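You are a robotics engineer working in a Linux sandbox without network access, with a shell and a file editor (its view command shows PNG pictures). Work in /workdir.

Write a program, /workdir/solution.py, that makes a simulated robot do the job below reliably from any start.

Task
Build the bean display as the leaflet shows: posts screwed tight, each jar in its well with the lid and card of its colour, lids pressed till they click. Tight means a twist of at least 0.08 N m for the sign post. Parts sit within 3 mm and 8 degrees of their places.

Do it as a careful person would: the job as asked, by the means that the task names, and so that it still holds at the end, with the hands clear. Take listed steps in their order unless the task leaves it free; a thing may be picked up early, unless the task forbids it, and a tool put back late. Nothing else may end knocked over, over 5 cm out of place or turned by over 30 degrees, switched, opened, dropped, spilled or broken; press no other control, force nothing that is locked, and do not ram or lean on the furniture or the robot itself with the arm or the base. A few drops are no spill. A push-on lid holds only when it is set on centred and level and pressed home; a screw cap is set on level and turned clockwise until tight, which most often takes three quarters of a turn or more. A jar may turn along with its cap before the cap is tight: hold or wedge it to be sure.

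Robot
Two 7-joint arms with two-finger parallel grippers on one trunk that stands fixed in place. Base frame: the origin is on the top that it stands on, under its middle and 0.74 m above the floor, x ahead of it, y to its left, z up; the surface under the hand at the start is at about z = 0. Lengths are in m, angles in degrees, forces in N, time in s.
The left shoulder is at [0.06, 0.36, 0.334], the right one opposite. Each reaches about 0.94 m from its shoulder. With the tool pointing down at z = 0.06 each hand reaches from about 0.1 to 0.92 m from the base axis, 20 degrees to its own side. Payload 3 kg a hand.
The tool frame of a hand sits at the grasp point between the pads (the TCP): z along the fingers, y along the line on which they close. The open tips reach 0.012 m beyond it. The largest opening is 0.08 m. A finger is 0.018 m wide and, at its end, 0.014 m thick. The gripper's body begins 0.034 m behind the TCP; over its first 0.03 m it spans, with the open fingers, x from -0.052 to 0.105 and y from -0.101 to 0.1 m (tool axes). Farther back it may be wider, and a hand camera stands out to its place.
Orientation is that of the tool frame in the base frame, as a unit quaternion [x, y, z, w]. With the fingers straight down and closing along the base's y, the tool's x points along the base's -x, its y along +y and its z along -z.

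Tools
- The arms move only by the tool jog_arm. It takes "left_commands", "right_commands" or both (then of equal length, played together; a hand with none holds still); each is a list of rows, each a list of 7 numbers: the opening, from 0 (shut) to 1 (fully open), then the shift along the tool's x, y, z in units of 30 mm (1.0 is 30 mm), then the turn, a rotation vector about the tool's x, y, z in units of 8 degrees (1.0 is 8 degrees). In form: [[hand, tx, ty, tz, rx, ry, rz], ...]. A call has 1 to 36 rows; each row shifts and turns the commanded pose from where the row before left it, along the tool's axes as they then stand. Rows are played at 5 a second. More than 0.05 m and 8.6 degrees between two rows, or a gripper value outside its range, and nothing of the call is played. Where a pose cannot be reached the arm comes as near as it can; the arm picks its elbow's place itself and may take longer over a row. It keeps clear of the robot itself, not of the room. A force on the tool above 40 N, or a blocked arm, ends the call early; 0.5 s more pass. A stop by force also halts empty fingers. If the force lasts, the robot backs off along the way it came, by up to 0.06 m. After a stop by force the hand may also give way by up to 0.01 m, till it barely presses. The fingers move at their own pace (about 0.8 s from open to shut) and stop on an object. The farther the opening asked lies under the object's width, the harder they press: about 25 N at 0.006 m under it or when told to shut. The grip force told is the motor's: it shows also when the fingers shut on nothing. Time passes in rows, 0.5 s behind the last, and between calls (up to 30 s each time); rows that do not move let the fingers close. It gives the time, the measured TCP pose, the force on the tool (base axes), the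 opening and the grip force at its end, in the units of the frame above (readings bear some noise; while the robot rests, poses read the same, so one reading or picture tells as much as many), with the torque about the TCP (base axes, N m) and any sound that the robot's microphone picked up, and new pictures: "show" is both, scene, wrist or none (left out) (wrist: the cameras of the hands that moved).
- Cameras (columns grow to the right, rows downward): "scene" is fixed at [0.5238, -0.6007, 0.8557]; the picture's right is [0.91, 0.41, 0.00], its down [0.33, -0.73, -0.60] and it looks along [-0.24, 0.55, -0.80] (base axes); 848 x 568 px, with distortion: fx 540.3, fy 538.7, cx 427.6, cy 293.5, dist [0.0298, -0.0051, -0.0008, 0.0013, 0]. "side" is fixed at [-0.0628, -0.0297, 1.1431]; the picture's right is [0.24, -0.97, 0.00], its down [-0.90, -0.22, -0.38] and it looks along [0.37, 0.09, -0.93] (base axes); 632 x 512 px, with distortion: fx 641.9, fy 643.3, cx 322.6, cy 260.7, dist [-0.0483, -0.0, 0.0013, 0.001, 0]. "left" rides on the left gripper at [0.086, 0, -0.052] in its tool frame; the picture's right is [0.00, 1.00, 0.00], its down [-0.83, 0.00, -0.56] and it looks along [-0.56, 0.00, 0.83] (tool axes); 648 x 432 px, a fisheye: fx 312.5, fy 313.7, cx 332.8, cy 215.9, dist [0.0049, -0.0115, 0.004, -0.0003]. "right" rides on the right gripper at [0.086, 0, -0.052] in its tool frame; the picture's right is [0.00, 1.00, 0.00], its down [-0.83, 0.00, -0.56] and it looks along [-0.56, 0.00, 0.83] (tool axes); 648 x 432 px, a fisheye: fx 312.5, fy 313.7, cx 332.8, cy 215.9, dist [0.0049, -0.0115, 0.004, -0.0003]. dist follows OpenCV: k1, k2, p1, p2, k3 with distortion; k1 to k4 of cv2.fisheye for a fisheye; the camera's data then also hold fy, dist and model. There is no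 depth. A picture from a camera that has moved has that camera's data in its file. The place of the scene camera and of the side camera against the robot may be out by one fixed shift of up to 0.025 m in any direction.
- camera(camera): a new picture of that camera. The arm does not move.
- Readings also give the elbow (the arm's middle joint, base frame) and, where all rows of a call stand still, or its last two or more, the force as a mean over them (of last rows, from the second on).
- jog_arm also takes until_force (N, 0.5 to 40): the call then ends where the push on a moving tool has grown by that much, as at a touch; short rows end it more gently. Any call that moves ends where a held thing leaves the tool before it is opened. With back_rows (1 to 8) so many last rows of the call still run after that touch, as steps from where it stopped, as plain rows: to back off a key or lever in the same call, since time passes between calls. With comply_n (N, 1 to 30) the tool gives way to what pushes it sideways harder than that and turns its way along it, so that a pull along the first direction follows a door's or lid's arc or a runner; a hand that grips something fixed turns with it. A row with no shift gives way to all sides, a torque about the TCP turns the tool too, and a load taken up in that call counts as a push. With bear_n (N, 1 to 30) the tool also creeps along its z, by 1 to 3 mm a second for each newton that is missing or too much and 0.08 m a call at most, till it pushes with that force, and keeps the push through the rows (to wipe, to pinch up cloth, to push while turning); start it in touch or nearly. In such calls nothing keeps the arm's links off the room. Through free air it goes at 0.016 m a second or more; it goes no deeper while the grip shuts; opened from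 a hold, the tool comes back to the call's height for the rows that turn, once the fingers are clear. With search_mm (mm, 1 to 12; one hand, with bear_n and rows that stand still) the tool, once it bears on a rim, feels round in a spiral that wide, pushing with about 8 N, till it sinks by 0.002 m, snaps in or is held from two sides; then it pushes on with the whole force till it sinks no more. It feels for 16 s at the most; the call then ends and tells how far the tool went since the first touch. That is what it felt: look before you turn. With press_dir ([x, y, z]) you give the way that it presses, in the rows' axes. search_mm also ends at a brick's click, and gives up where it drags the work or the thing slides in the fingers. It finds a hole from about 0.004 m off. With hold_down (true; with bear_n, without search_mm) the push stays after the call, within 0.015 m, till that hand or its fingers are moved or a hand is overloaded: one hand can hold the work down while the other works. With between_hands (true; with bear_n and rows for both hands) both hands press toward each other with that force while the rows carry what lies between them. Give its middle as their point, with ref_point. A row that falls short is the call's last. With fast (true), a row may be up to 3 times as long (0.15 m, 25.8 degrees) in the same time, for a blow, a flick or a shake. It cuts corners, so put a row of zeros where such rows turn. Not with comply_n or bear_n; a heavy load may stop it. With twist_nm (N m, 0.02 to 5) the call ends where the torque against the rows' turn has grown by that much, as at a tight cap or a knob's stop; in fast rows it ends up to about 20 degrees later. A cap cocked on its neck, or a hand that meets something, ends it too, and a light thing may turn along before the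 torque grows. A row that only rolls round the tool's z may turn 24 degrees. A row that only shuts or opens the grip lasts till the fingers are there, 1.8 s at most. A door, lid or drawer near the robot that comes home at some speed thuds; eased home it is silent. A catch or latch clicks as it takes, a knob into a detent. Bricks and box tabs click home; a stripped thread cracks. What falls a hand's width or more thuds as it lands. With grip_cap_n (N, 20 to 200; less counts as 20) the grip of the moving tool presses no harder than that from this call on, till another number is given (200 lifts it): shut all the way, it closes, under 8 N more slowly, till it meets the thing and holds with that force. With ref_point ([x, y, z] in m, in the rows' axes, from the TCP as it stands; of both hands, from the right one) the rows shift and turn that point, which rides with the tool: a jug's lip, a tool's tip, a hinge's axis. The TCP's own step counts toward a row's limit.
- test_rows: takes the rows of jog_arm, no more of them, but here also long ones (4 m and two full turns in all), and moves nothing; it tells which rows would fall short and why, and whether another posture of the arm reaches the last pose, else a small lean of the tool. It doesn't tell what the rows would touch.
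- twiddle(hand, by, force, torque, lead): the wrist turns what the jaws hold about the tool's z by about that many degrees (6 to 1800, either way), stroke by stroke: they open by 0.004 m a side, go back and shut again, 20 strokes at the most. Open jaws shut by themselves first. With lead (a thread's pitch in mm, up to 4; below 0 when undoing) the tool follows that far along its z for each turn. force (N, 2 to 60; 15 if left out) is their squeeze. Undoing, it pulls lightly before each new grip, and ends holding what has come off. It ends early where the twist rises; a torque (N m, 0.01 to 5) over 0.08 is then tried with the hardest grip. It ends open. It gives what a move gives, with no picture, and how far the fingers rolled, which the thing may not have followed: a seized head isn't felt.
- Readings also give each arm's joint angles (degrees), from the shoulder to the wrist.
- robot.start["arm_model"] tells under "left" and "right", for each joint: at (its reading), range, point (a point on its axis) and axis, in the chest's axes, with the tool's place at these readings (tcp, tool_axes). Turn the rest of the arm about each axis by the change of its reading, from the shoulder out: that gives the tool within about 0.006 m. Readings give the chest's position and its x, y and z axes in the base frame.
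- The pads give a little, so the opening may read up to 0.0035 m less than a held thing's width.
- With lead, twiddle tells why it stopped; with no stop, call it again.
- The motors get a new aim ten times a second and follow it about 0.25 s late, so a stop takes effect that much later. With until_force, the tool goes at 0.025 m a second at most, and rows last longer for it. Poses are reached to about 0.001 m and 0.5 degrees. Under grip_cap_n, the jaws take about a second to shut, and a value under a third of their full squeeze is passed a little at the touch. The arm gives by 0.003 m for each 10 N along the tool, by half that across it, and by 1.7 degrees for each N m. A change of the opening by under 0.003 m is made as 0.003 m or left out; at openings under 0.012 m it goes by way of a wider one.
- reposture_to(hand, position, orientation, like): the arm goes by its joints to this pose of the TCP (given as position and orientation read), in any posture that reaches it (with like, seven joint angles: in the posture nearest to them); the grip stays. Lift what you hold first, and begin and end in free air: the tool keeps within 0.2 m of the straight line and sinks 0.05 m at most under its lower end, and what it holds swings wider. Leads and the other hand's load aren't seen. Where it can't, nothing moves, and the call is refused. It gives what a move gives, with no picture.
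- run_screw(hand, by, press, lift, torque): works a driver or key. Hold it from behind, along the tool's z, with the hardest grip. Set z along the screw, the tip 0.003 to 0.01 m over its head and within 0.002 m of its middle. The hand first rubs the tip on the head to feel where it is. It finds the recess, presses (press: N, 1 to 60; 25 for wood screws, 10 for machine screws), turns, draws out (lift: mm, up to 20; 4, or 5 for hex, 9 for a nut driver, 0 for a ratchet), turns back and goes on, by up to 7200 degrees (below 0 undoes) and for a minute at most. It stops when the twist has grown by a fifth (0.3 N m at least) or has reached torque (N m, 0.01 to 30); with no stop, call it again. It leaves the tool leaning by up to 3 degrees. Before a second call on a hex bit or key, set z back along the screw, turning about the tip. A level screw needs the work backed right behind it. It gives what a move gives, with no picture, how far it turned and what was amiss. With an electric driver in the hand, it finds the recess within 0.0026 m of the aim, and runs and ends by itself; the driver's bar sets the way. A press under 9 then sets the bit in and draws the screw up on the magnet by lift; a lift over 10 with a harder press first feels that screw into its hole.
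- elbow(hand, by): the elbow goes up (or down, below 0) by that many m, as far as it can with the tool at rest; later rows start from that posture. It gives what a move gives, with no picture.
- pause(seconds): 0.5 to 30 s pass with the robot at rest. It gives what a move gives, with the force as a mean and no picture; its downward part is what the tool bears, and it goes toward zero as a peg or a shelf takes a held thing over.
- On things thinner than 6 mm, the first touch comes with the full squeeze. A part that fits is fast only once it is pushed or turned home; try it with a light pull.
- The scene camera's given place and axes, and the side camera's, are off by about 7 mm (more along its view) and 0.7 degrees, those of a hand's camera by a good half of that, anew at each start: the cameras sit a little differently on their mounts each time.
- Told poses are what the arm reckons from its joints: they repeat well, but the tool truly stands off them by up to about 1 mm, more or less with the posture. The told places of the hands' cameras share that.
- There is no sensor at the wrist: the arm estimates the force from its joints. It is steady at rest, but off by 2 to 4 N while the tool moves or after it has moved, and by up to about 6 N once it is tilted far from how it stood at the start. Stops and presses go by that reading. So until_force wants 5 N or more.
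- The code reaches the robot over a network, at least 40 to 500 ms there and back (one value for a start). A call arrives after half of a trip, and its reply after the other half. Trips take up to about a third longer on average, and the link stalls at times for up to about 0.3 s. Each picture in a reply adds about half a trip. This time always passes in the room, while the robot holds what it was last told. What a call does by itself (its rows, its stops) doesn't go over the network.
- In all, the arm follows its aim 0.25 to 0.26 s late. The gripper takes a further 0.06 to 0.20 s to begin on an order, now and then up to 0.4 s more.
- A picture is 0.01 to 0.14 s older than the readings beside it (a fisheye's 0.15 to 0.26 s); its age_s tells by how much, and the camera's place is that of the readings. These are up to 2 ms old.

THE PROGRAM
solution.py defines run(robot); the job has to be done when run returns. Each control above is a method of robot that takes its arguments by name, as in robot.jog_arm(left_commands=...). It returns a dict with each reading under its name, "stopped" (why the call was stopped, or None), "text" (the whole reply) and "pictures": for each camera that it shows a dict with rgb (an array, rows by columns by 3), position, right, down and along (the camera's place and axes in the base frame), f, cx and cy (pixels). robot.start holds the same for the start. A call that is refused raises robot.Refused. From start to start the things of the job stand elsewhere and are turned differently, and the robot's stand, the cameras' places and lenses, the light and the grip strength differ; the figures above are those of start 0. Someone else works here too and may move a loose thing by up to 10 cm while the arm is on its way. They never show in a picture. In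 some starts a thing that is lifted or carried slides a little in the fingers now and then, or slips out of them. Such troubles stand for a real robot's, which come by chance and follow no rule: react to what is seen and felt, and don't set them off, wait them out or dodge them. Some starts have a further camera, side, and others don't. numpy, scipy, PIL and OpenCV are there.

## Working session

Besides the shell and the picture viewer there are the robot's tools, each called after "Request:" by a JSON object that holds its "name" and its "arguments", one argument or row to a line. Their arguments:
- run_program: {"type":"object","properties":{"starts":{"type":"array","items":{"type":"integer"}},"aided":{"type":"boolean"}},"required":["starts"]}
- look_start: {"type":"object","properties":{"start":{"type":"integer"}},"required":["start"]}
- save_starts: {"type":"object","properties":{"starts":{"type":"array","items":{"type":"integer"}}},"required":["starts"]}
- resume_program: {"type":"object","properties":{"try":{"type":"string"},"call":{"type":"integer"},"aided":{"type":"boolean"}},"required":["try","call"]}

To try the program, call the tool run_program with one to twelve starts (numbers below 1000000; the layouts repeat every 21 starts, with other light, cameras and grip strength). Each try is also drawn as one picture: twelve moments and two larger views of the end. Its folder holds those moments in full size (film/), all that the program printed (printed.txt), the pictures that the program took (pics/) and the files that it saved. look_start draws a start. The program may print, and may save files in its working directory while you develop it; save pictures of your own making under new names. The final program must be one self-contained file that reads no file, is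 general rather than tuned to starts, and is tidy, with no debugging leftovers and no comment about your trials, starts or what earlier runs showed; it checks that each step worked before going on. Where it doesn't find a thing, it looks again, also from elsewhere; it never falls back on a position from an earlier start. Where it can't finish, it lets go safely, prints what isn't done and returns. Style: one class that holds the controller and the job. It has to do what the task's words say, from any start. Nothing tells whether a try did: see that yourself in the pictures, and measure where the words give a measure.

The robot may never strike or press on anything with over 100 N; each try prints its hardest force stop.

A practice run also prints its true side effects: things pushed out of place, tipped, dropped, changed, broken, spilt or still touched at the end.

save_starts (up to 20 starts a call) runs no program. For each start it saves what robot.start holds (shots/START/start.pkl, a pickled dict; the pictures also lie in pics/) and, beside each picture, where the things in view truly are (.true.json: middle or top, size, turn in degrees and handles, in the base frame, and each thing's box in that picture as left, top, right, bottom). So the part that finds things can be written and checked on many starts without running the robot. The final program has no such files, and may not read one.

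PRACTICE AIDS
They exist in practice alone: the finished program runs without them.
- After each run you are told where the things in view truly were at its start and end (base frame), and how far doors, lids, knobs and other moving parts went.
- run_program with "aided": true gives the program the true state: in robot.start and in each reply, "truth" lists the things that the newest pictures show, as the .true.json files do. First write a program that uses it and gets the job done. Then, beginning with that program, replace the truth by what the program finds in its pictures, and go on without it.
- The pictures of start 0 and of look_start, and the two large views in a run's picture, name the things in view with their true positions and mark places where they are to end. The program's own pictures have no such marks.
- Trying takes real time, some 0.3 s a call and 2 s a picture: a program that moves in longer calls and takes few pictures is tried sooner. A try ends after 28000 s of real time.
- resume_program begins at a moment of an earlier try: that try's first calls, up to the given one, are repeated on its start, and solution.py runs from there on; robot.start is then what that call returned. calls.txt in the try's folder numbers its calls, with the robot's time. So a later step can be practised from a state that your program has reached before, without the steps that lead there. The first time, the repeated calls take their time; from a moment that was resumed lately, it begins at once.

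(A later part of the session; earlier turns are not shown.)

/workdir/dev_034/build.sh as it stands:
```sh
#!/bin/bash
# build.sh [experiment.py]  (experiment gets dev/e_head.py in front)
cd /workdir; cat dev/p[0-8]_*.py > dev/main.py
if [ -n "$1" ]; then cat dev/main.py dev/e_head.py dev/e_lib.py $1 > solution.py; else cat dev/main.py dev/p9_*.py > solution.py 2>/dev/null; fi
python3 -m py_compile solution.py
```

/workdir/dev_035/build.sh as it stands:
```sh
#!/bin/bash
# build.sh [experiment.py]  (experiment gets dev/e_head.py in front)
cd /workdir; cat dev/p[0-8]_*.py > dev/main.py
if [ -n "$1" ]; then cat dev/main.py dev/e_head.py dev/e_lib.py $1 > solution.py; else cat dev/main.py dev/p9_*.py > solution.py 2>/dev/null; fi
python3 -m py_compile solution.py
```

```bash
cd /workdir && mkdir -p dev_flatcard && cp dev/p[0-9]_*.py dev_flatcard/ && cp dev_035/p[0-9]_*.py dev/ && dev/build.sh && cmp solution.py solution_035.py && echo same && cat dev/p1_geom.py
```

```text
same
"""Builds the bean display: posts, jars, lids, cards, header sign and finials, in the leaflet's order.

Things are found with the hand cameras, which are calibrated on the display's base. Every grasp and
every way is planned against a model of the arms and of all that stands on the table. Lengths are in
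metres and angles in degrees. A thing's frame has its origin in the middle of its underside, z up.
"""
import functools
import heapq
import itertools
from types import SimpleNamespace as Record

import cv2
import numpy as np
from scipy.ndimage import gaussian_filter1d
from scipy.optimize import least_squares
from scipy.spatial.transform import Rotation

HANDS = ("left", "right")
SIDE = {"left": 1, "right": -1}
COLOURS = ("red", "green", "blue", "yellow")
STEPS = ("post", "jar", "lid", "card", "sign", "finial")
EX, EY, UP = np.eye(3)
FULL_OPENING = 0.08
CAMERA_AT = np.array([0.086, 0.0, -0.052])
CAMERA_ALONG = np.array([-0.562, 0.0, 0.827])
FOLDED = np.array([0.0, -25, 0, 130, 0, 75, 0])
# From a wrist that is rolled farther over than this, a load cannot be brought away upright.
WRIST_ROLL = 120
MOST_STRAIN = 3.0
# A way is checked each time that the hand, out to its radius, has moved by this step.
HAND_RADIUS, CHECK_STEP = 0.12, 0.012

# The base, in its own frame: x toward its back, y to the left.
BASE_TOP = 0.028
BASE_HALF = (0.064, 0.185)
HOLE_X, HOLE_Y, HOLE_RADIUS = 0.044, 0.165, 0.0033
WELL_X, WELL_RADIUS, WELL_DEPTH = 0.004, 0.0265, 0.014
SLOT_X, SLOT_HALF, SLOT_DEPTH = -0.047, (0.0025, 0.029), 0.014
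STATIONS = (0.126, 0.042, -0.042, -0.126)

# The loose parts.
STUD, WOOD, PIN = 0.010, 0.095, 0.058
WOOD_RADIUS, PIN_RADIUS, CHAMFER = 0.009, 0.004, 0.0018
JAR_RADIUS, JAR_HEIGHT, LABEL = 0.0254, 0.062, (0.014, 0.047)
LID_RADIUS, LID_HEIGHT, LID_DEPTH = 0.026, 0.015, 0.010
FINIAL_RADIUS, FINIAL_HEIGHT, FINIAL_DEPTH = 0.010, 0.026, 0.013
CARD_HALF, SIGN_HALF = (0.002, 0.028, 0.023), (0.009, 0.18, 0.0225)
SIGN_HOLE_RADIUS = 0.005
HOLDER_TOP, RACK_FLOOR = 0.018, 0.005

# The coloured discs of the leaflet's view from above.
DISC_RADIUS, DISC_HEIGHT, DISC_PITCH, LEAFLET_LEAN = 0.0118, 0.0467, 0.0417, 33
DISCS_AT = np.array([0.026, -0.102, 0.0])

# How each kind is handled: its width between the pads; how deep it goes into its seat, and how far short
# of that it may stop; the turns that leave it the same; the heights and shifts at which it may be gripped.
ROUND, FLAT = np.arange(0, 360, 15), np.array([0, 180])
HANDLING = {kind: Record(**dict(zip(("width", "depth", "short", "turns", "heights", "shifts"), row)))
            for kind, row in {
    "post": (2 * PIN_RADIUS, STUD, 0.005, ROUND, (0.136,), (0, 0.008, -0.008)),
    "jar": (2 * JAR_RADIUS, WELL_DEPTH, 0.003, ROUND, (0.043, 0.049), (0,)),
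    "lid": (2 * LID_RADIUS, LID_DEPTH, 0.005, ROUND, (0.0145,), (0, 0.007, -0.007)),
    "card": (2 * CARD_HALF[0], SLOT_DEPTH, 0.002, FLAT, (0.044, 0.049), (0, 0.012, -0.012, 0.022, -0.022)),
    "sign": (2 * SIGN_HALF[0], PIN, 0.003, FLAT, (0.038, 0.044, 0.0495), (0, 0.01, -0.01, 0.02, -0.02)),
    "finial": (2 * FINIAL_RADIUS, FINIAL_DEPTH, 0.004, ROUND, (0.0155, 0.022), (0, 0.004, -0.004, 0.0075, -0.0075)),
    "well": (0.016, WELL_DEPTH, 0.002, ROUND, (0.018,), (0,)),
}.items()}
PITCHES = (0, 15, -15, 30, -30, 42, -42, 52)
# What has fallen over may be gripped at further pitches, at these heights and widths, or from end to
# end: by its length, with the tool so far off its axis.
SIDEWAYS = (66, 78, 90, -58, -74, 147, -128)
ACROSS = {"post": ((0.115, 2 * PIN_RADIUS), *((height, 2 * WOOD_RADIUS) for height in (0.075, 0.045, 0.02))),
          "jar": ((0.028, 2 * JAR_RADIUS),), "lid": ((-0.002, 2 * LID_RADIUS),)}
ENDWISE = {"jar": (JAR_HEIGHT, (0, 0.014)), "finial": (FINIAL_HEIGHT, (0.006,))}
# How much more an odd grip costs for these kinds; the costs from which a slot, or a plan, is worth avoiding.
FUSSY = {"post": 4, "finial": 3}
AWKWARD_SLOT, AWKWARD_PLAN = 7, 12
# The lids leave the fingers no room to open lower down, so a card slides the last of its way by itself.
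CARD_SLIDE = 0.007
# Room that the fingers leave, and how high over a seat's mouth the hand travels and takes its aim.
APPROACH_PLAY, RELEASE_PLAY, NARROWEST, RISE, HOVER = 0.016, 0.006, 0.012, 0.055, 0.028
# A load that has moved farther than this in the fingers has slid; it is looked for at these depths.
SLID, SLIDES = 0.005, (-0.01, 0, 0.011, 0.022)
TIGHT, THREAD_PITCH, THREAD_TURN, CLICK_FORCES = 0.08, 1.0, 1000, (16, 23, 30)
# Where a post's stud feels for its hole, along and across the pads.
PECKS = [0.0006 * np.sqrt(k) * np.array([1.4 * np.cos(2.4 * k), 0.7 * np.sin(2.4 * k), 0]) for k in range(18)]
# How far the arm gives for each newton, and how far the rack or the base may be slid out of the robot's way.
GIVE, SHIFT, MOST_SHIFT = 0.0003, 0.032, 0.042
PEDESTALS = np.array([[0.06, 0.36, 0], [0.06, -0.36, 0]])

WANTED = [("post", None, 2), ("finial", None, 2), ("sign", None, 1),
          *((kind, colour, 1) for kind in ("jar", "lid", "card", "disc") for colour in COLOURS)]


# ---------------------------------------------------------------------------------------- geometry

def unit(v):
    return v / (np.linalg.norm(v, axis=-1, keepdims=True) + 1e-12)


def spin(axis, degrees):
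    """The rotation matrices about an axis by one or many angles."""
    angles = np.radians(np.asarray(degrees, float))[..., None, None]
    x, y, z = axis
    cross = np.array([[0, -z, y], [z, 0, -x], [-y, x, 0]])
    return np.eye(3) + np.sin(angles) * cross + (1 - np.cos(angles)) * (cross @ cross)


def turn_vector(matrices):
    return Rotation.from_matrix(matrices).as_rotvec(degrees=True)


def turn_matrix(vectors):
    return Rotation.from_rotvec(vectors, degrees=True).as_matrix()


def levelled(R, axis=UP):
    """R after the least turn that brings its given axis upright."""
    now = R @ axis
    cross = np.cross(now, UP)
    angle = np.degrees(np.arctan2(np.linalg.norm(cross, axis=-1), now[..., 2]))
    return turn_matrix(unit(cross) * angle[..., None]) @ R


def lean(R):
    return np.degrees(np.arccos(np.clip(R[..., 2, 2], -1, 1)))


def heading(R):
    return np.degrees(np.arctan2(R[..., 1, 0], R[..., 0, 0]))


def pointing_down(yaw=0.0, pitch=0.0):
    """The tool's axes; a positive pitch lifts the hand camera's side."""
    return spin(UP, yaw) @ np.diag([-1.0, 1.0, -1.0]) @ spin(EY, pitch)


def solid(centre, half, rounding=0.0, R=np.eye(3)):
    """A box whose upright edges are rounded; with full rounding, a cylinder."""
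    return Record(centre=np.array(centre, float), half=np.array(half, float), rounding=rounding, R=R)


def cylinder(radius, low, high, x=0.0, y=0.0):
    return solid([x, y, (low + high) / 2], [radius, radius, (high - low) / 2], radius)


def placed(solids, p, R):
    return [solid(p + R @ s.centre, s.half, s.rounding, R @ s.R) for s in solids]


def stacked(solids):
    """Many solids as one, with an axis for them in front."""
    return Record(centre=np.array([[s.centre] for s in solids]), half=np.array([[s.half] for s in solids]),
                  rounding=np.array([[s.rounding] for s in solids]), R=np.array([s.R for s in solids]))


def part(kind, p, R=np.eye(3), colour=None):
    """A thing, or a site for one; so much of it is sunk out of sight, and its host is what it sits on."""
    return Record(kind=kind, colour=colour, p=np.array(p, float), R=R, sunk=SLOT_DEPTH * (kind == "card"),
                  match=0.0, cover=0.0, host=None, parked=False)


def distance_to(body, points):
    """The signed distance of points from a solid."""
    q = np.abs((points - body.centre) @ body.R) - body.half
    x, y, z = q[..., 0] + body.rounding, q[..., 1] + body.rounding, q[..., 2]
    flat = np.hypot(np.maximum(x, 0), np.maximum(y, 0)) + np.minimum(np.maximum(x, y), 0) - body.rounding
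    return np.hypot(np.maximum(flat, 0), np.maximum(z, 0)) + np.minimum(np.maximum(flat, z), 0)


def gap_to(solids, centres, radii, enough=0.06):
    """For each of many sets of balls, its least distance from the solids, up to what is enough."""
    middle = centres.mean(1)
    extent = (np.linalg.norm(centres - middle[:, None], axis=-1) + radii).max(1)
    least = np.full(len(centres), enough)
    for body, bound in zip(solids, solids and distance_to(stacked(solids), middle) - extent):
        near = bound < least
        if near.any():
            least[near] = np.minimum(least[near], (distance_to(body, centres[near]) - radii).min(1))
    return least


def gap_between(centres, radii, others, other_radii):
    """For each of many sets of balls, its least distance from other balls."""
    square = ((centres ** 2).sum(-1)[..., None] + (others ** 2).sum(-1)[..., None, :]
              - 2 * centres @ np.swapaxes(others, -1, -2))
    return (np.sqrt(np.maximum(square, 0)) - radii[:, None] - other_radii).min((1, 2))


def balls_in(low, high, radius):
    """Balls (x, y, z, radius) that fill a box."""
    spans = [np.linspace(a + radius, b - radius, int(np.ceil((b - a) / radius / 2 - 0.1)))
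             if b - a > 2.2 * radius else [(a + b) / 2] for a, b in zip(low, high)]
    return np.array(np.meshgrid(*spans, [radius])).reshape(4, -1).T


def balls_along(start, end, radius, count):
    return np.c_[np.linspace(start, end, count), np.full(count, radius)]


@functools.lru_cache(64)
def hand_balls(hand, opening):
    """The gripper, its camera and the last link, in the tool frame."""
    pad = opening / 2
    finger = np.vstack([balls_in([-0.009, pad, -0.006], [0.009, pad + 0.0145, 0.012], 0.0025),
                        balls_in([-0.010, pad + 0.004, -0.015], [0.010, pad + 0.020, -0.007], 0.004),
                        balls_in([-0.010, pad + 0.002, -0.034], [0.010, pad + 0.026, -0.017], 0.004)])
    ring = spin(UP, np.arange(0, 360, 30)) @ [0.036, 0.0, -0.114]
    camera = np.array(list(itertools.product((-0.0085, 0.0085), repeat=3))) @ spin(EY, 34) + [0.093, 0, -0.062]
    return np.vstack([finger, finger * [1, -1, 1, 1], np.c_[ring, np.full(len(ring), 0.009)],
                      np.c_[camera, np.full(len(camera), 0.0065)],
                      balls_in([-0.021, -0.103, -0.046], [0.021, 0.103, -0.034], 0.006),
                      balls_along([0, -0.082, -0.058], [0, 0.082, -0.058], 0.023, 9),
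                      balls_along([0, -0.078, -0.094], [0, 0.078, -0.094], 0.026, 8),
                      balls_in([-0.055, -0.018, -0.080], [-0.031, 0.018, -0.042], 0.006),
                      balls_along([0.035, 0, -0.090], [0.07, 0, -0.073], 0.009, 3),
                      [[0.093, 0, -0.062, 0.015], [0, 0, -0.088, 0.034], [0, 0, -0.150, 0.045],
                       [0, SIDE[hand] * 0.062, -0.130, 0.032]]])


# What each kind of thing takes up, in its own frame.
BULK = {
    "base": [solid([0, 0, BASE_TOP / 2], [*BASE_HALF, BASE_TOP / 2], 0.004)],
    "post": [cylinder(WOOD_RADIUS, -STUD, WOOD), cylinder(PIN_RADIUS, WOOD, WOOD + PIN)],
    "jar": [cylinder(JAR_RADIUS, 0, JAR_HEIGHT)],
    "lid": [cylinder(LID_RADIUS, 0, LID_HEIGHT)],
    "card": [solid([0, 0, CARD_HALF[2]], CARD_HALF)],
    "sign": [solid([0, 0, SIGN_HALF[2]], SIGN_HALF)],
    "finial": [cylinder(FINIAL_RADIUS, 0, FINIAL_HEIGHT)],
    "well": [cylinder(WELL_RADIUS, 0, WELL_DEPTH)],
    "holder": [solid([0, 0, HOLDER_TOP / 2], [0.023, 0.052, HOLDER_TOP / 2])],
    "rack": [solid([0, 0, 0.008], [0.045, 0.082, 0.008])],
    "leaflet": [solid([0.086, 0, 0.127], [0.005, 0.215, 0.156], R=spin(EY, 33)),
                solid([0.13, 0, 0.03], [0.07, 0.215, 0.03])],
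}
# The table and the walls ahead and behind; the robot's mast, and the berth that it gives its arms' feet.
ROOM = [solid([0.3, 0, -0.5], [1.5, 1.5, 0.5]), solid([1.215, 0, 0.5], [0.5, 1.5, 1]),
        solid([-0.95, 0, 0.5], [0.5, 1.5, 1])]
MAST = [cylinder(0.052, 0, 0.07), cylinder(0.04, 0, 0.09), solid([-0.02, 0, 0.096], [0.094, 0.028, 0.013], 0.005),
        solid([-0.09, 0, 0.55], [0.021, 0.021, 0.47], 0.021, spin(EY, -11.3))]
FEET = [piece for x, y, _ in PEDESTALS for piece in (
    cylinder(0.101, 0, 0.158, x, y), cylinder(0.076, 0, 0.3, x, y), cylinder(0.092, 0.2, 0.42, x, y),
    solid([x - 0.078, y, 0.02], [0.085, 0.102, 0.02], 0.01))]
# Until the table has been surveyed, anything may stand here.
UNSEEN = [solid([0.35, 0, 0.09], [0.4, 0.9, 0.09]), solid([0.67, 0, 0.135], [0.1, 0.9, 0.135])]


def bulk_of(thing, margin=0.0):
    return [solid(s.centre, s.half + margin, s.rounding + margin, s.R)
            for s in placed(BULK[thing.kind], thing.p, thing.R)]


def balls_of(kind):
    """Balls that stand for a thing, in its own frame."""
    return np.vstack([balls_in(s.centre - s.half, s.centre + s.half, max(s.half.min(), 0.005)) for s in BULK[kind]])


def middle_of(thing):
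    return thing.p + thing.R @ BULK[thing.kind][-1].centre


def centred_at(thing, middle, R):
    """A copy of a thing, loose, with its middle at a point."""
    return altered(thing, p=middle - R @ BULK[thing.kind][-1].centre, R=R, sunk=0.0, host=None)


def laid(thing, middle, R):
    """A copy of a thing that rests on the table on one of its sides, with its middle over a point."""
    thing = centred_at(thing, middle, R)
    return altered(thing, p=thing.p - UP * min(s.centre[2] - np.abs(R[2]) @ s.half for s in bulk_of(thing)))


def is_fallen(thing):
    return lean(thing.R) > 25


def apart(a, b):
    """How far two poses are apart, with a turn counted at a lever of 5 cm."""
    return np.linalg.norm(a.p - b.p) + 0.05 * np.radians(np.linalg.norm(turn_vector(a.R @ b.R.T)))


def settle(thing, site):
    thing.p, thing.R, thing.sunk, thing.host = site.p, site.R, site.sunk, site.host


def is_in(thing, site):
    """Whether a thing is straight in a site's seat, if not yet quite home."""
    off = middle_of(thing) - middle_of(site)
    high = HANDLING[site.kind].short + 0.002 + CARD_SLIDE * (site.kind == "card")
    return np.linalg.norm(off[:2]) < 0.004 and off[2] < high and lean(site.R.T @ thing.R) < 6


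def altered(original, **changes):
    return Record(**{**vars(original), **changes})


def root(thing):
    """What a thing sits on in the end, short of the table."""
    return thing if thing.host is None else root(thing.host)


def off_robot(point):
    """The level direction away from the nearest of the robot's mast and pedestals."""
    return unit(min([point * [1, 1, 0], *((point - PEDESTALS) * [1, 1, 0])], key=np.linalg.norm))


def midway(things, lengthwise):
    """The pose on the table amid some things, with its y along the given direction."""
    return (np.mean([thing.p for thing in things], 0) * [1, 1, 0],
            spin(UP, np.degrees(np.arctan2(-lengthwise[0], lengthwise[1]))))


def grip_at(place, R, width, cost):
    """A grip, as the thing's pose in the tool frame, from the tool's pose in the thing's."""
    return Record(p=-R.T @ place, R=R.T, width=width, cost=cost)


def grips_for(kind, pitches=PITCHES):
    """The grips on a thing that stands, the plainest first."""
    how, grips = HANDLING[kind], []
    for height, shift, pitch in itertools.product(how.heights, how.shifts, pitches):
        R = pointing_down(90, pitch)
        lowest = 0.0025 + 0.012 * abs(R[2, 2]) + 0.009 * abs(R[2, 0])
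        cost = abs(pitch) / 20 + abs(shift) / (max(how.shifts) or 1) * 0.8 + abs(height - how.heights[0]) / 0.007
        grips.append(grip_at([0, shift, max(height, lowest)], R, how.width, cost * FUSSY.get(kind, 1)))
    return sorted(grips, key=lambda grip: grip.cost)


def rescue_grips(kind):
    """The further grips on a thing that has fallen over."""
    length, offsets = ENDWISE.get(kind, (0, ()))
    grips = [altered(grip, cost=3 + grip.cost / 8) for grip in grips_for(kind, SIDEWAYS)]
    for (height, width), shift, pitch in itertools.product(ACROSS.get(kind, ()), (0.008, -0.008), (-42, *SIDEWAYS)):
        grips.append(grip_at([0, shift, height], pointing_down(90, pitch), width, 6))
    for offset, pitch in itertools.product(offsets, PITCHES):
        grips.append(grip_at([offset, 0, length / 2], spin(EY, 90) @ pointing_down(90, pitch), length, 7))
    return grips


def batches(grips):
    """The grips in batches of like cost and width, the plainest first."""
    def likeness(grip):
        return grip.cost >= 1, grip.cost >= 2.5, grip.width

    return [list(batch) for _, batch in itertools.groupby(sorted(grips, key=likeness), likeness)]


def tool_at(thing, grip, turns):
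    """The tool's poses for a grip on a thing, turned about the thing's axis."""
    R = thing.R @ spin(UP, turns) @ grip.R.T
    return thing.p - R @ grip.p, R


# -------------------------------------------------------------------------------------- kinematics

def arm_from(start, hand):
    """An arm's joints and the balls that stand for its links, in the base frame."""
    model = start["arm_model"][hand]
    chest, origin = np.array(start["chest axes"]).T, np.array(start["chest position"])
    point, axis = np.array(model["point"]) @ chest.T + origin, unit(np.array(model["axis"]) @ chest.T)
    R = Rotation.from_matrix(chest @ np.array(model["tool_axes"]).T).as_matrix()
    tcp = chest @ model["tcp"] + origin
    shoulder, upper, elbow, wrist = point[1], point[2], point[3], point[5]
    forearm = axis[4] * np.sign(axis[4] @ (elbow - wrist))
    inner = -SIDE[hand] * axis[5]
    links = [(1, balls_along(shoulder - 0.07 * axis[1], shoulder + 0.07 * axis[1], 0.064, 3)),
             (1, balls_along(0.7 * shoulder + 0.3 * upper, 0.1 * shoulder + 0.9 * upper, 0.064, 4)),
             (3, balls_along(elbow - 0.055 * axis[3], elbow + 0.055 * axis[3], 0.060, 3)),
             (4, balls_along(wrist + 0.31 * forearm, wrist + 0.21 * forearm, 0.062, 3)),
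             (4, balls_along(wrist + 0.16 * forearm + 0.06 * inner,
                             wrist + 0.06 * forearm + 0.08 * inner, 0.044, 3)),
             (4, balls_along(wrist + 0.075 * inner, wrist, 0.056, 3)),
             (5, balls_along(tcp - 0.19 * R[:, 2], tcp - 0.25 * R[:, 2], 0.048, 2))]
    return Record(at=np.array(model["at"]), limits=np.array(model["range"]).T, point=point, axis=axis,
                  tcp=tcp, R=R, balls=np.vstack([balls for _, balls in links]),
                  link=np.concatenate([[link] * len(balls) for link, balls in links]))


def link_motions(arm, q):
    """How each link is turned and shifted in the postures q, from where the model has it."""
    R, t = np.tile(np.eye(3), (len(q), 1, 1)), np.zeros((len(q), 3))
    turns, shifts = [], []
    for j in range(7):
        pivot = R @ arm.point[j] + t
        R = R @ spin(arm.axis[j], q[:, j] - arm.at[j])
        t = pivot - R @ arm.point[j]
        turns.append(R)
        shifts.append(t)
    return np.stack(turns, 1), np.stack(shifts, 1)


def tool_pose(arm, q):
    turns, shifts = link_motions(arm, q)
    return turns[:, 6] @ arm.tcp + shifts[:, 6], turns[:, 6] @ arm.R


def link_balls(arm, q):
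    turns, shifts = link_motions(arm, q)
    return np.einsum("nmij,mj->nmi", turns[:, arm.link], arm.balls[:, :3]) + shifts[:, arm.link]


def solve_arm(arm, q, p, R, rounds=30, ease=True):
    """Postures near q that bring the tool to the poses, and which of them truly do."""
    q = np.array(q, float)
    low, high = arm.limits[0] + 3, arm.limits[1] - 3
    for count in range(rounds + 1):
        turns, shifts = link_motions(arm, q)
        tip = turns[:, 6] @ arm.tcp + shifts[:, 6]
        twist = np.radians(turn_vector(R @ np.swapaxes(turns[:, 6] @ arm.R, 1, 2)))
        error = np.c_[p - tip, 0.3 * twist]
        if count == rounds:
            return q, np.linalg.norm(error, axis=1) < 0.001
        axes = np.einsum("njab,jb->nja", turns, arm.axis)
        pivots = np.einsum("njab,jb->nja", turns, arm.point) + shifts
        jacobian = np.concatenate([np.cross(axes, tip[:, None] - pivots), 0.3 * axes], 2)
        room = np.minimum(q - low, high - q)
        willing = np.clip(room / 8, 0.03, 1)[..., None]
        drift = np.zeros_like(q)
        if ease and count < rounds - 4:
            drift = np.radians(np.clip(12 - room, 0, 12) * np.sign(low + high - 2 * q)) / 3
        normal = np.swapaxes(jacobian, 1, 2) @ (jacobian * willing) + 1e-4 * np.eye(6)
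        rest = error - np.einsum("nj,njk->nk", drift, jacobian)
        step = np.degrees(drift + ((jacobian * willing) @ np.linalg.solve(normal, rest[..., None]))[..., 0])
        q = np.clip(q + step / np.maximum(1, np.abs(step).max(1, keepdims=True) / 20), low, high)


def seed_postures(arm, hand, p, R):
    """For each pose, first guesses with the elbow upright and swung to either side."""
    offset = p - 0.2 * R[:, :, 2] - arm.point[0]
    bearing = -SIDE[hand] * np.degrees(np.arctan2(offset[:, 1], offset[:, 0]))
    roll = bearing + SIDE[hand] * heading(R @ np.diag([-1.0, 1.0, -1.0]))
    seeds = []
    for swing, wrist in ((0, 0), (45, 50), (-45, -50), (20, 110), (-20, -110)):
        q = np.tile([swing, 15, -swing, 140, wrist, 25 if abs(wrist) < 90 else 0, -wrist], (len(p), 1)) * 1.0
        q[:, 0] += bearing
        q[:, 6] = (q[:, 6] + roll + 225) % 360 - 225
        seeds.append(np.clip(q, arm.limits[0] + 10, arm.limits[1] - 10))
    return np.stack(seeds, 1)


def strain(arm, q):
    """How awkward postures are: near a joint's end, or with the elbow or the wrist swung out."""
    room = np.minimum(q - arm.limits[0], arm.limits[1] - q)
    room[..., 3] = np.minimum(room[..., 3] * 2, q[..., 3] - 30)
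    return ((np.clip(1 - room / 22, 0, None) ** 2).sum(-1) * 3
            + (q[..., 0] / 110) ** 4 + (q[..., 2] / 110) ** 2 + (q[..., 4] / 110) ** 2)
```

```bash
cd /workdir && cat dev_035/p3_motion.py dev_035/p4_look.py
```

```text
class BeanDisplay:
    """The controller and the job."""

    def __init__(self, robot):
        self.robot = robot
        self.readings = dict(robot.start)
        self.arms = {hand: arm_from(robot.start, hand) for hand in HANDS}
        self.opening = {hand: FULL_OPENING for hand in HANDS}
        self.aim = {hand: self.pose(hand) for hand in HANDS}
        self.mount = {hand: np.zeros(6) for hand in HANDS}
        self.held = {hand: None for hand in HANDS}
        self.things = []
        self.sites = []
        self.berths = []
        self.balked = {hand: [] for hand in HANDS}
        self.trail = {hand: [] for hand in HANDS}
        self.base = None
        self.order = []
        self.stance = None
        self.watcher = None
        self.grey = {}
        self.heard = ""
        self.surveyed = False
        self.random = np.random.default_rng(0)

    # ------------------------------------------------------------------------------------ readings

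    def call(self, control, **arguments):
        reply = getattr(self.robot, control)(**arguments)
        self.readings.update(reply)
        self.heard += str(reply.get("heard", ""))
        return reply

    def pose(self, hand):
        return (np.array(self.readings[hand + "_position"]),
                Rotation.from_quat(self.readings[hand + "_orientation"]).as_matrix())

    def joints(self, hand):
        return np.array(self.readings[hand + "_joint angles"])

    def width(self, hand):
        return self.readings[hand + "_width"]

    def push(self, hand):
        return np.array(self.readings[hand + "_contact_force"])

    # --------------------------------------------------------------------------------- short moves

    def jog(self, hand, rows, **options):
        """Plays rows of (shift in m, turn in degrees) and keeps track of the commanded pose."""
        p, R = self.aim[hand]
        commands = []
        for shift, turn in rows:
            commands.append([float(v) for v in (self.opening[hand] / FULL_OPENING,
                                                *np.divide(shift, 0.03), *np.divide(turn, 8))])
            p, R = p + R @ shift, R @ turn_matrix(turn)
        reply = self.call("jog_arm", **{hand + "_commands": commands}, **options)
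        real_p, real_R = self.pose(hand)
        astray = np.linalg.norm(real_p - p) > 0.004 or np.linalg.norm(turn_vector(real_R @ R.T)) > 2
        self.aim[hand] = (real_p, real_R) if reply["stopped"] or astray or "bear_n" in options else (p, R)
        return reply

    def stand(self, hand, rows=1, **options):
        return self.jog(hand, [(np.zeros(3), np.zeros(3))] * rows, **options)

    def move(self, hand, p, R=None, step=0.02, **options):
        """Moves the tool in a straight line, by at most step a row."""
        p0, R0 = self.aim[hand]
        turn = np.zeros(3) if R is None else turn_vector(R0.T @ R)
        count = int(np.clip(np.ceil(max(np.linalg.norm(p - p0) / step, np.linalg.norm(turn) / 6)), 1, 34))
        rows = [((R0 @ turn_matrix(turn * i / count)).T @ (p - p0) / count, turn / count) for i in range(count)]
        return self.jog(hand, rows, **options)

    def set_opening(self, hand, opening, **options):
        self.opening[hand] = float(np.clip(opening, 0, FULL_OPENING))
        return self.stand(hand, **options)

    # ---------------------------------------------------------------------------------- clearances

    def in_hands(self):
        """The things that the hands hold, brought up to where they now are."""
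        for hand, thing in self.held.items():
            if thing is not None:
                p, R = self.pose(hand)
                thing.p, thing.R = p + R @ thing.grip.p, R @ thing.grip.R
        return [thing for thing in self.held.values() if thing is not None]

    def bulks(self, without=(), within=None):
        """The solids of all that stands about, less the given things and those right at a point."""
        gone = [*without, *self.held.values()]
        return [piece for thing in self.things if not any(thing is other for other in gone)
                for piece in bulk_of(thing) if within is None or distance_to(piece, within) > 0.01]

    def solids(self, without=()):
        """All that an arm must keep off; the wall on the right and the next bench lie by the base."""
        middle = self.base.p[1] if self.base else 0.08
        sides = [solid([0.3, min(middle - 0.72, -0.62) - 0.5, 0.5], [1.5, 0.5, 1]),
                 solid([0.3, middle + 0.74 + 0.5, 0], [1.5, 0.5, 0.35])]
        return ROOM + MAST + sides + self.bulks(without) + ([] if self.surveyed else UNSEEN)

    def load_balls(self, hand):
        """The hand and what it holds, with room for that to slide down, in the tool frame."""
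        thing = self.held[hand]
        if thing is None:
            return hand_balls(hand, self.opening[hand])
        balls = balls_of(thing.kind)
        balls = np.vstack([balls, balls[balls[:, 2] < balls[:, 2].min() + 0.001] - [0, 0, 0.012, 0]])
        balls[:, :3] = balls[:, :3] @ thing.grip.R.T + thing.grip.p
        return np.vstack([hand_balls(hand, self.width(hand)), balls])

    def hand_gap(self, balls, p, R, solids):
        return gap_to(solids + FEET, balls[:, :3] @ np.swapaxes(R, 1, 2) + p[:, None], balls[:, 3])

    def arm_gap(self, hand, q, solids, other=True):
        """How clear the links are of the room, and they and the hand of the robot, less a margin.

        The other arm counts as it stands, not at all, or in the given postures.
        """
        arm = self.arms[hand]
        p, R = tool_pose(arm, q)
        coarse = hand_balls(hand, FULL_OPENING)
        coarse = np.vstack([coarse[coarse[:, 3] > 0.012], [[0, y, -0.005, 0.02] for y in (-0.045, 0, 0.045)]])
        centres = np.concatenate([link_balls(arm, q), coarse[:, :3] @ np.swapaxes(R, 1, 2) + p[:, None]], 1)
        radii = np.r_[arm.balls[:, 3], coarse[:, 3]]
        link = np.r_[arm.link, np.full(len(coarse), 6)]
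        upper, lower, stout = link <= 1, link >= 5, (link >= 4) & (radii > 0.04)
        gaps = [gap_to(solids, centres[:, link < 6], radii[link < 6]),
                gap_to(FEET, centres[:, stout], radii[stout]),
                gap_between(centres[:, lower], radii[lower], centres[:, upper], radii[upper])]
        if other is not False:
            mate = self.mate(hand)
            mate_arm, postures = self.arms[mate], np.atleast_2d(self.joints(mate) if other is True else other)
            load = self.load_balls(mate)
            load = load[(load[:, 3] > 0.0085) | (np.arange(len(load)) % 12 == 0)]
            for links, mate_p, mate_R in zip(link_balls(mate_arm, postures), *tool_pose(mate_arm, postures)):
                gaps.append(gap_between(centres, radii, np.vstack([links, load[:, :3] @ mate_R.T + mate_p]),
                                        np.r_[mate_arm.balls[:, 3], load[:, 3]]) - 0.01)
        return np.min(gaps, 0) - 0.008

    def posture_gap(self, hand, q, other=True):
        solids = self.solids()
        return np.minimum(self.arm_gap(hand, q, solids, other),
                          self.hand_gap(self.load_balls(hand), *tool_pose(self.arms[hand], q), solids))

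    @staticmethod
    def mate(hand):
        return HANDS[1 - HANDS.index(hand)]

    def postures_for(self, hand, p, R, solids, other=False):
        """For each pose the easiest clear posture, and its cost, which is infinite if there is none."""
        arm = self.arms[hand]
        seeds = seed_postures(arm, hand, p, R)
        count = seeds.shape[1]
        q, reached = solve_arm(arm, seeds.reshape(-1, 7), np.repeat(p, count, 0), np.repeat(R, count, 0))
        reached &= (np.abs(q[:, 4]) < WRIST_ROLL) & (strain(arm, q) < MOST_STRAIN)
        cost = np.full(len(q), np.inf)
        if reached.any():
            gap = self.arm_gap(hand, q[reached], solids, other)
            cost[reached] = np.where(gap > 0, strain(arm, q[reached]) + 2 * np.clip(1 - gap / 0.03, 0, 1), np.inf)
        best = cost.reshape(-1, count).argmin(1) + count * np.arange(len(p))
        return q[best], cost[best]

    # ----------------------------------------------------------------------------------- long ways

    def upright(self, hand, q, p, R):
        """Postures near q that bring the tool to the poses, but for the tilt that keeps its load upright."""
        return solve_arm(self.arms[hand], q, p, levelled(R, self.held[hand].grip.R[:, 2]), 15)[0]

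    def leg(self, hand, a, b, sway):
        """Postures from a to b, close enough to check; what is carried leans by no more than a sway."""
        arm, thing = self.arms[hand], self.held[hand]
        hops = int(np.ceil(max(1, np.max(np.abs(b - a) / [40, 40, 50, 40, 60, 50, 110]))))
        stops = np.linspace(a, b, hops + 1)
        while True:
            sweeps = (np.linalg.norm(np.diff(tool_pose(arm, stops)[0], axis=0), axis=1)
                      + HAND_RADIUS * np.radians(np.abs(np.diff(stops, axis=0)).max(1)))
            dense = np.concatenate([np.linspace(u, v, 4 + int(sweep / CHECK_STEP), endpoint=False)
                                    for u, v, sweep in zip(stops, stops[1:], sweeps)])
            if thing is None or lean(tool_pose(arm, dense)[1] @ thing.grip.R).max() < sway + lean(
                    tool_pose(arm, stops[[0, -1]])[1] @ thing.grip.R).max():
                return stops[1:], dense
            if len(stops) > 9:
                return None
            stops = np.linspace(a, b, 2 * len(stops) - 1)
            stops[1:-1] = self.upright(hand, stops[1:-1], *tool_pose(arm, stops[1:-1]))

    def way_points(self, hand, start, goal, spread, margin):
        """Postures through which a way may lead: over both ends, between them, at random and the way the arm came."""
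        arm, thing = self.arms[hand], self.held[hand]
        share = np.r_[0, 0, 0, 1, 1, 1, 0.5, 0.5, 0.5, self.random.random(spread)]
        q = start + share[:, None] * (goal - start)
        p, R = tool_pose(arm, q)
        p[:, 2] += np.r_[[0.06, 0.12, 0.2] * 3, self.random.uniform(0.05, 0.3, spread)]
        p[9:, :2] += self.random.normal([0.05, 0], 0.1, (spread, 2))
        q[9:] += self.random.random((spread, 1)) ** 2 * (FOLDED - q[9:]) * [0.5, 1, 1, 1, 1, 1, 0]
        loose = thing is None or lean(R[:6] @ thing.grip.R).max() > 25
        q = solve_arm(arm, q, p, R, 15)[0] if loose else self.upright(hand, q, p, R)
        q = np.vstack([q, *self.trail[hand][-10:]])
        level = loose or lean(tool_pose(arm, q)[1] @ thing.grip.R) < 5
        return q[level & (self.posture_gap(hand, q) > margin)]

    def find_way(self, hand, goal):
        """The stops of a short clear way to a posture, or None."""
        start = self.joints(hand)
        ends = self.posture_gap(hand, np.array([start, goal]))
        for spread, margin in ((0, 0.02), (25, 0.02), (50, 0.012), (80, 0.006)) if ends[1] > 0 else ():
            sway = 10 if margin == 0.02 or getattr(self.held[hand], "kind", None) == "jar" else 60
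            nodes = np.vstack([start, goal, self.way_points(hand, start, goal, spread, margin)])
            gaps = self.posture_gap(hand, nodes)
            queue, done = [(0.0, 0.0, 0, 0, [])], set()
            while queue:
                _, length, node, before, stops = heapq.heappop(queue)
                if node in done:
                    continue
                if node != before:
                    leg = self.leg(hand, nodes[before], nodes[node], sway)
                    if leg is None:
                        continue
                    gain = 0.0015 * np.arange(len(leg[1])) - 0.003
                    needed = np.minimum(margin, np.minimum(gaps[before] + gain, gaps[node] + gain[::-1]))
                    if (self.posture_gap(hand, leg[1]) < needed).any():
                        continue
                    stops = stops + list(leg[0])
                if node == 1:
                    return stops
                done.add(node)
                for onward in set(range(len(nodes))) - done:
                    so_far = length + np.linalg.norm(nodes[onward] - nodes[node]) + 15
                    heapq.heappush(queue, (so_far + np.linalg.norm(nodes[onward] - goal), so_far, onward, node, stops))
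        return None

    def give_way(self, hand, posture):
        """Folds an arm up where it is far from the other, as that stands and on its way to a posture."""
        arm, mate = self.arms[hand], self.mate(hand)
        choices = np.array([[turn, lift, 0, elbow, 0, 85, 0] for turn in range(-80, 61, 20)
                            for lift, elbow in ((-40, 135), (-35, 95), (-20, 70))], float)
        if self.held[hand] is not None:
            choices = self.upright(hand, choices, *tool_pose(arm, choices))
        way = np.linspace(self.joints(mate), posture, 4)
        others = np.vstack([*link_balls(self.arms[mate], way), tool_pose(self.arms[mate], way)[0]])
        own = np.concatenate([link_balls(arm, choices)[:, arm.link >= 3], tool_pose(arm, choices)[0][:, None]], 1)
        away = gap_between(own, np.zeros(own.shape[1]), others, 0.0)
        room = [self.arm_gap(mate, posture[None], [], choice)[0] for choice in choices]
        cost = (np.linalg.norm(choices - self.joints(hand), axis=1) / 2000 - np.minimum(away, 0.45)
                - 20 * np.minimum(room, 0.025))
        clear = self.posture_gap(hand, choices) > 0.03
        return any(np.abs(goal - self.joints(hand)).max() < 10 or self.follow(hand, self.find_way(hand, goal))
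                   for goal in choices[clear][np.argsort(cost[clear])][:3])

    def travel(self, hand, goal, beside=False):
        """Takes the arm to a posture, beside the other or with that out of the way; whether it got there."""
        mate, load = self.mate(hand), self.held[hand]
        far = np.abs(goal - self.joints(hand)).max() > 8
        for attempt in range(1 if beside else 3):
            if (far or attempt) and not beside and not self.give_way(mate, goal) and load is None:
                self.give_way(hand, self.joints(mate))
                self.give_way(mate, goal)
            if self.follow(hand, self.find_way(hand, goal)):
                return True
            if load is not None and not self.holds(hand, load.kind):
                break
        return False

    def follow(self, hand, stops):
        return stops is not None and all(self.hop(hand, q) for q in stops)

    def hop(self, hand, q, halvings=2):
        """Goes by the joints to a near posture; in shorter hops if the robot refuses."""
        p, R = tool_pose(self.arms[hand], q[None])
        self.watcher = None if self.watcher == hand else self.watcher
        try:
            reply = self.call("reposture_to", hand=hand, position=p[0].tolist(), like=q.tolist(),
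                              orientation=Rotation.from_matrix(R[0]).as_quat().tolist())
        except self.robot.Refused:
            return halvings > 0 and all(self.hop(hand, stop, halvings - 1) for stop in ((self.joints(hand) + q) / 2, q))
        self.aim[hand] = self.pose(hand) if reply["stopped"] else (p[0], R[0])
        self.trail[hand].append(self.joints(hand))
        return not reply["stopped"]

    # ------------------------------------------------------------------------------------- looking

    def look(self, hand):
        """A new picture from a hand's camera, taken once the arm has settled."""
        picture = self.stand(hand, 2, show="wrist")["pictures"][hand]
        rgb = np.array(picture["rgb"], np.uint8)
        tints = rgb[20:280:4, 80:-80:4].reshape(-1, 3).astype(np.float32) + 1
        grey = self.grey.setdefault(hand, np.median(tints / tints[:, 1:2], 0))
        axes = np.array([picture["right"], picture["down"], picture["along"]]).T
        view = Record(hand=hand, rgb=rgb, grey=grey, maps=paint_maps(rgb / grey), told_p=np.array(picture["position"]),
                      told_R=Rotation.from_matrix(axes).as_matrix(), lens=np.r_[picture["dist"][::-1], 1],
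                      focal=np.array([picture["f"], picture["fy"]]), centre=np.array([picture["cx"], picture["cy"]]),
                      solids=placed(hand_solids(self.width(hand)), *self.pose(hand))
                      + self.robot_solids(hand) + self.arm_solids(hand, 3))
        return mounted(view, self.mount[hand])

    def arm_solids(self, hand, last):
        """An arm's links, up to some last one, as they stand in the way of a camera."""
        arm = self.arms[hand]
        return [solid(centre, [0.85 * radius] * 3, 0.85 * radius) for centre, radius, link
                in zip(link_balls(arm, self.joints(hand)[None])[0], arm.balls[:, 3], arm.link) if link <= last]

    def robot_solids(self, hand):
        """The rest of the robot, as it stands in the way of a hand's camera."""
        mate = self.mate(hand)
        return (FEET + MAST + self.arm_solids(mate, 6)
                + placed(hand_solids(self.width(mate)) + HAND_FITTINGS, *self.pose(mate)))

    def look_from(self, hand, eyes, R, penalty=0.0, other=False):
        """The view from the best of some camera places, or None. The other arm stays if it is to count."""
        beside = other is not False
        q, cost = self.postures_for(hand, eyes - R @ CAMERA_AT, R, self.solids(), other)
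        penalty = penalty + np.linalg.norm(q - self.joints(hand), axis=1) / 250
        cost = np.where(cost < 1.6 + beside, cost + penalty, np.inf)
        order = np.argsort(cost)[:np.isfinite(cost).sum()]
        clear = (q[i] for i in order if self.posture_gap(hand, q[i:i + 1], other)[0] > 0.015)
        for posture in itertools.islice(clear, 4):
            if self.travel(hand, posture, beside):
                return self.look(hand)
        return None

    def look_at(self, hand, target, distance, unlike=(), pitches=(0, 17, 34)):
        """A view of a point, with the camera turned otherwise than in the given views; or None."""
        R = np.array([pointing_down(yaw, pitch) for yaw in range(0, 360, 30) for pitch in pitches])
        along = R @ CAMERA_ALONG
        eyes = target - distance * along
        penalty = np.where(hidden(target, eyes, FEET + MAST + self.bulks(within=target)), np.inf, 0.0)
        for view in unlike:
            penalty += 3 * np.exp(-((along - view.R[:, 2]) ** 2).sum(1) / 0.15
                                  - ((R[:, :, 1] - view.R[:, 0]) ** 2).sum(1) / 1.5)
        return self.look_from(hand, eyes, R, penalty)

    def look_down(self, hand, x, y, z, pitch):
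        return self.look_from(hand, np.array([[x, y, z]]), pointing_down(0, pitch)[None])

    def watch(self, hand, things):
        """A view by the other hand's camera of what is under a hand, across that hand's own view; or None."""
        mate = self.mate(hand)
        if self.watcher == mate:
            return self.look(mate)
        points = np.vstack([OUTLINES[thing.kind].point @ thing.R.T + thing.p for thing in things])
        points = points[self.random.choice(len(points), 60)]
        solids = self.robot_solids(mate) + self.bulks(things)
        facing = np.array([pointing_down(yaw, pitch) for yaw in range(0, 360, 20) for pitch in (65, 78, 91, 104)] * 3)
        distance, along = np.repeat([0.21, 0.29, 0.38], len(facing) // 3), facing @ CAMERA_ALONG
        eyes = points.mean(0) - distance[:, None] * along
        blind = np.array([hidden(eye, points, solids).mean() for eye in eyes])
        penalty = 8 * blind + 8 * distance - 3 * np.abs(along @ self.pose(hand)[1][:, 1])
        order, rolls = np.argsort(penalty)[:(blind < 0.75).sum()], spin(unit(CAMERA_ALONG), range(0, 360, 45))
        for first in range(0, len(order), 24):
            some = np.repeat(order[first:first + 24], len(rolls))
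            view = self.look_from(mate, eyes[some], facing[some] @ np.resize(rolls, (len(some), 3, 3)), penalty[some],
                                  np.array([self.joints(hand), self.stance.above, self.stance.below]))
            if view:
                self.watcher = mate
                return view
        return None

    def register(self, view):
        """Shifts a view by what the base shows its place to be off."""
        solids = self.bulks([self.base]) + [piece for thing in self.in_hands() for piece in bulk_of(thing, 0.003)]
        seen = fit([view], self.base, free(0.001, 0.001, 0.0007, 0.15, 0.15, 0.2), 0.003, solids)
        if seen.match > 0.5 and seen.cover > 0.08:
            turn = self.base.R @ seen.R.T
            view.p, view.R = self.base.p + turn @ (view.p - seen.p), turn @ view.R
        return view

    # ----------------------------------------------------------------------------------- the survey

    def sight_base(self, view, base):
        seen = fit([view], base, free(0.02, 0.02, 0.02, 2, 2, 3), 0.016, [])
        return seen if seen.match > 0.7 and seen.cover > 0.55 else None

    def find_base(self):
        for hand, x, y in (("right", 0.26, -0.02), ("left", 0.26, 0.1), ("right", 0.36, -0.2), ("left", 0.38, 0.0)):
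            view = self.look_down(hand, x, y, 0.42, 34)
            seen = view and self.sight_base(view, find_bar([view], "base", "wood", BASE_HALF, BASE_TOP))
            if seen:
                self.base = part("base", seen.p * [1, 1, 0], spin(UP, heading(seen.R)))
                self.things.append(self.base)
                return view
        raise RuntimeError("the base was not found")

    def survey_side(self, hand, views):
        """Adds views of the base from all round and of one side of the table; calibrates the camera on them."""
        side, middle = SIDE[hand], self.base.p[1]
        for _ in range(5):
            view = self.look_at(hand, self.base.p + BASE_TOP * UP, 0.3, [v for v in views if v.hand == hand])
            views += [view] if view else []
        for place in ((0.18, side * 0.14, 0.34, 34), (0.42, middle + side * 0.08, 0.40, 10),
                      (0.44, middle + side * 0.33, 0.38, 25), (0.26, middle + side * 0.48, 0.36, 34)):
            view = self.look_down(hand, *place)
            views += [view] if view else []
        own = [view for view in views if view.hand == hand]
        sightings = [(view, seen) for view in own if (seen := self.sight_base(view, self.base))]
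        if len(sightings) < 3:
            raise RuntimeError(f"the {hand} camera could not be calibrated on the base")
        self.mount[hand], p, R = solve_mount(*zip(*sightings))
        for view in own:
            mounted(view, self.mount[hand])
        return p, R

    def identify(self, views, wanted, found):
        """Adds the wanted parts that the views show to those found, and returns those still wanted."""
        missing = []
        for kind, colour, count in wanted:
            places = [thing for thing in search(views, kind, colour, bulk_of(self.base))
                      if certainty(thing) > (0.7 if kind == "disc" else 0.45)]
            if len(places) < count:
                missing.append((kind, colour, count))
            else:
                found += places[:count]
        return missing

    def sweep(self):
        """Closer views of the table, spot by spot."""
        for x, y in ((0.47, -0.1), (0.1, 0.15), (0.1, -0.15), (0.35, -0.33), (0.35, 0.33), (0.5, 0.25),
                     (0.15, 0.42), (0.15, -0.42), (0.5, -0.4), (0.5, 0.45)):
            target = np.array([x, self.base.p[1] + y, 0.03])
            views = [self.look_at(hand, target, 0.34, pitches=(5, 17)) for hand in HANDS]
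            yield [view for view in views if view]

    def survey(self):
        """Finds the base, calibrates both cameras, finds all the parts and reads the leaflet."""
        for hand in HANDS:
            p = self.aim[hand][0]
            self.move(hand, np.array([min(p[0], 0.5), p[1], max(p[2], 0.33)]), step=0.04)
        views = [self.find_base()]
        poses = [self.survey_side(hand, views) for hand in reversed(HANDS)]
        self.base.p = np.mean([p for p, _ in poses], 0)
        self.base.R = spin(UP, np.mean([heading(R) for _, R in poses]))
        found, further = [], self.sweep()
        missing = self.identify(views, WANTED, found)
        while missing and (more := next(further, None)) is not None:
            views += more
            missing = self.identify(views, missing, found)
        if missing:
            raise RuntimeError("not found: " + ", ".join(f"{colour or 'a'} {kind}" for kind, colour, _ in missing))
        self.things += [thing for thing in found if thing.kind != "disc"]
        self.read_leaflet([thing for thing in found if thing.kind == "disc"])
        posts, cards = self.all_of("post"), self.all_of("card")
        for kind, contents, lengthwise in (("holder", posts, posts[0].p - posts[1].p),
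                                           ("rack", cards, sum(card.R[:, 1] for card in cards))):
            self.things.append(part(kind, *midway(contents, lengthwise)))
            for thing in contents:
                thing.host = self.things[-1]
                self.berths.append(altered(thing))
        self.surveyed = True

    def read_leaflet(self, discs):
        """Takes the colours' order, from left to right, and the leaflet's own place from its view from above."""
        discs = sorted(discs, key=lambda disc: -disc.p[1])
        if any(abs(np.linalg.norm(a.p - b.p) - DISC_PITCH) > 0.005 for a, b in zip(discs, discs[1:])):
            raise RuntimeError("the leaflet could not be read")
        self.order = [disc.colour for disc in discs]
        p, R = midway(discs, discs[0].p - discs[-1].p)
        self.things.append(part("leaflet", p - R @ DISCS_AT, R))

    def all_of(self, kind):
        return [thing for thing in self.things if thing.kind == kind]
```

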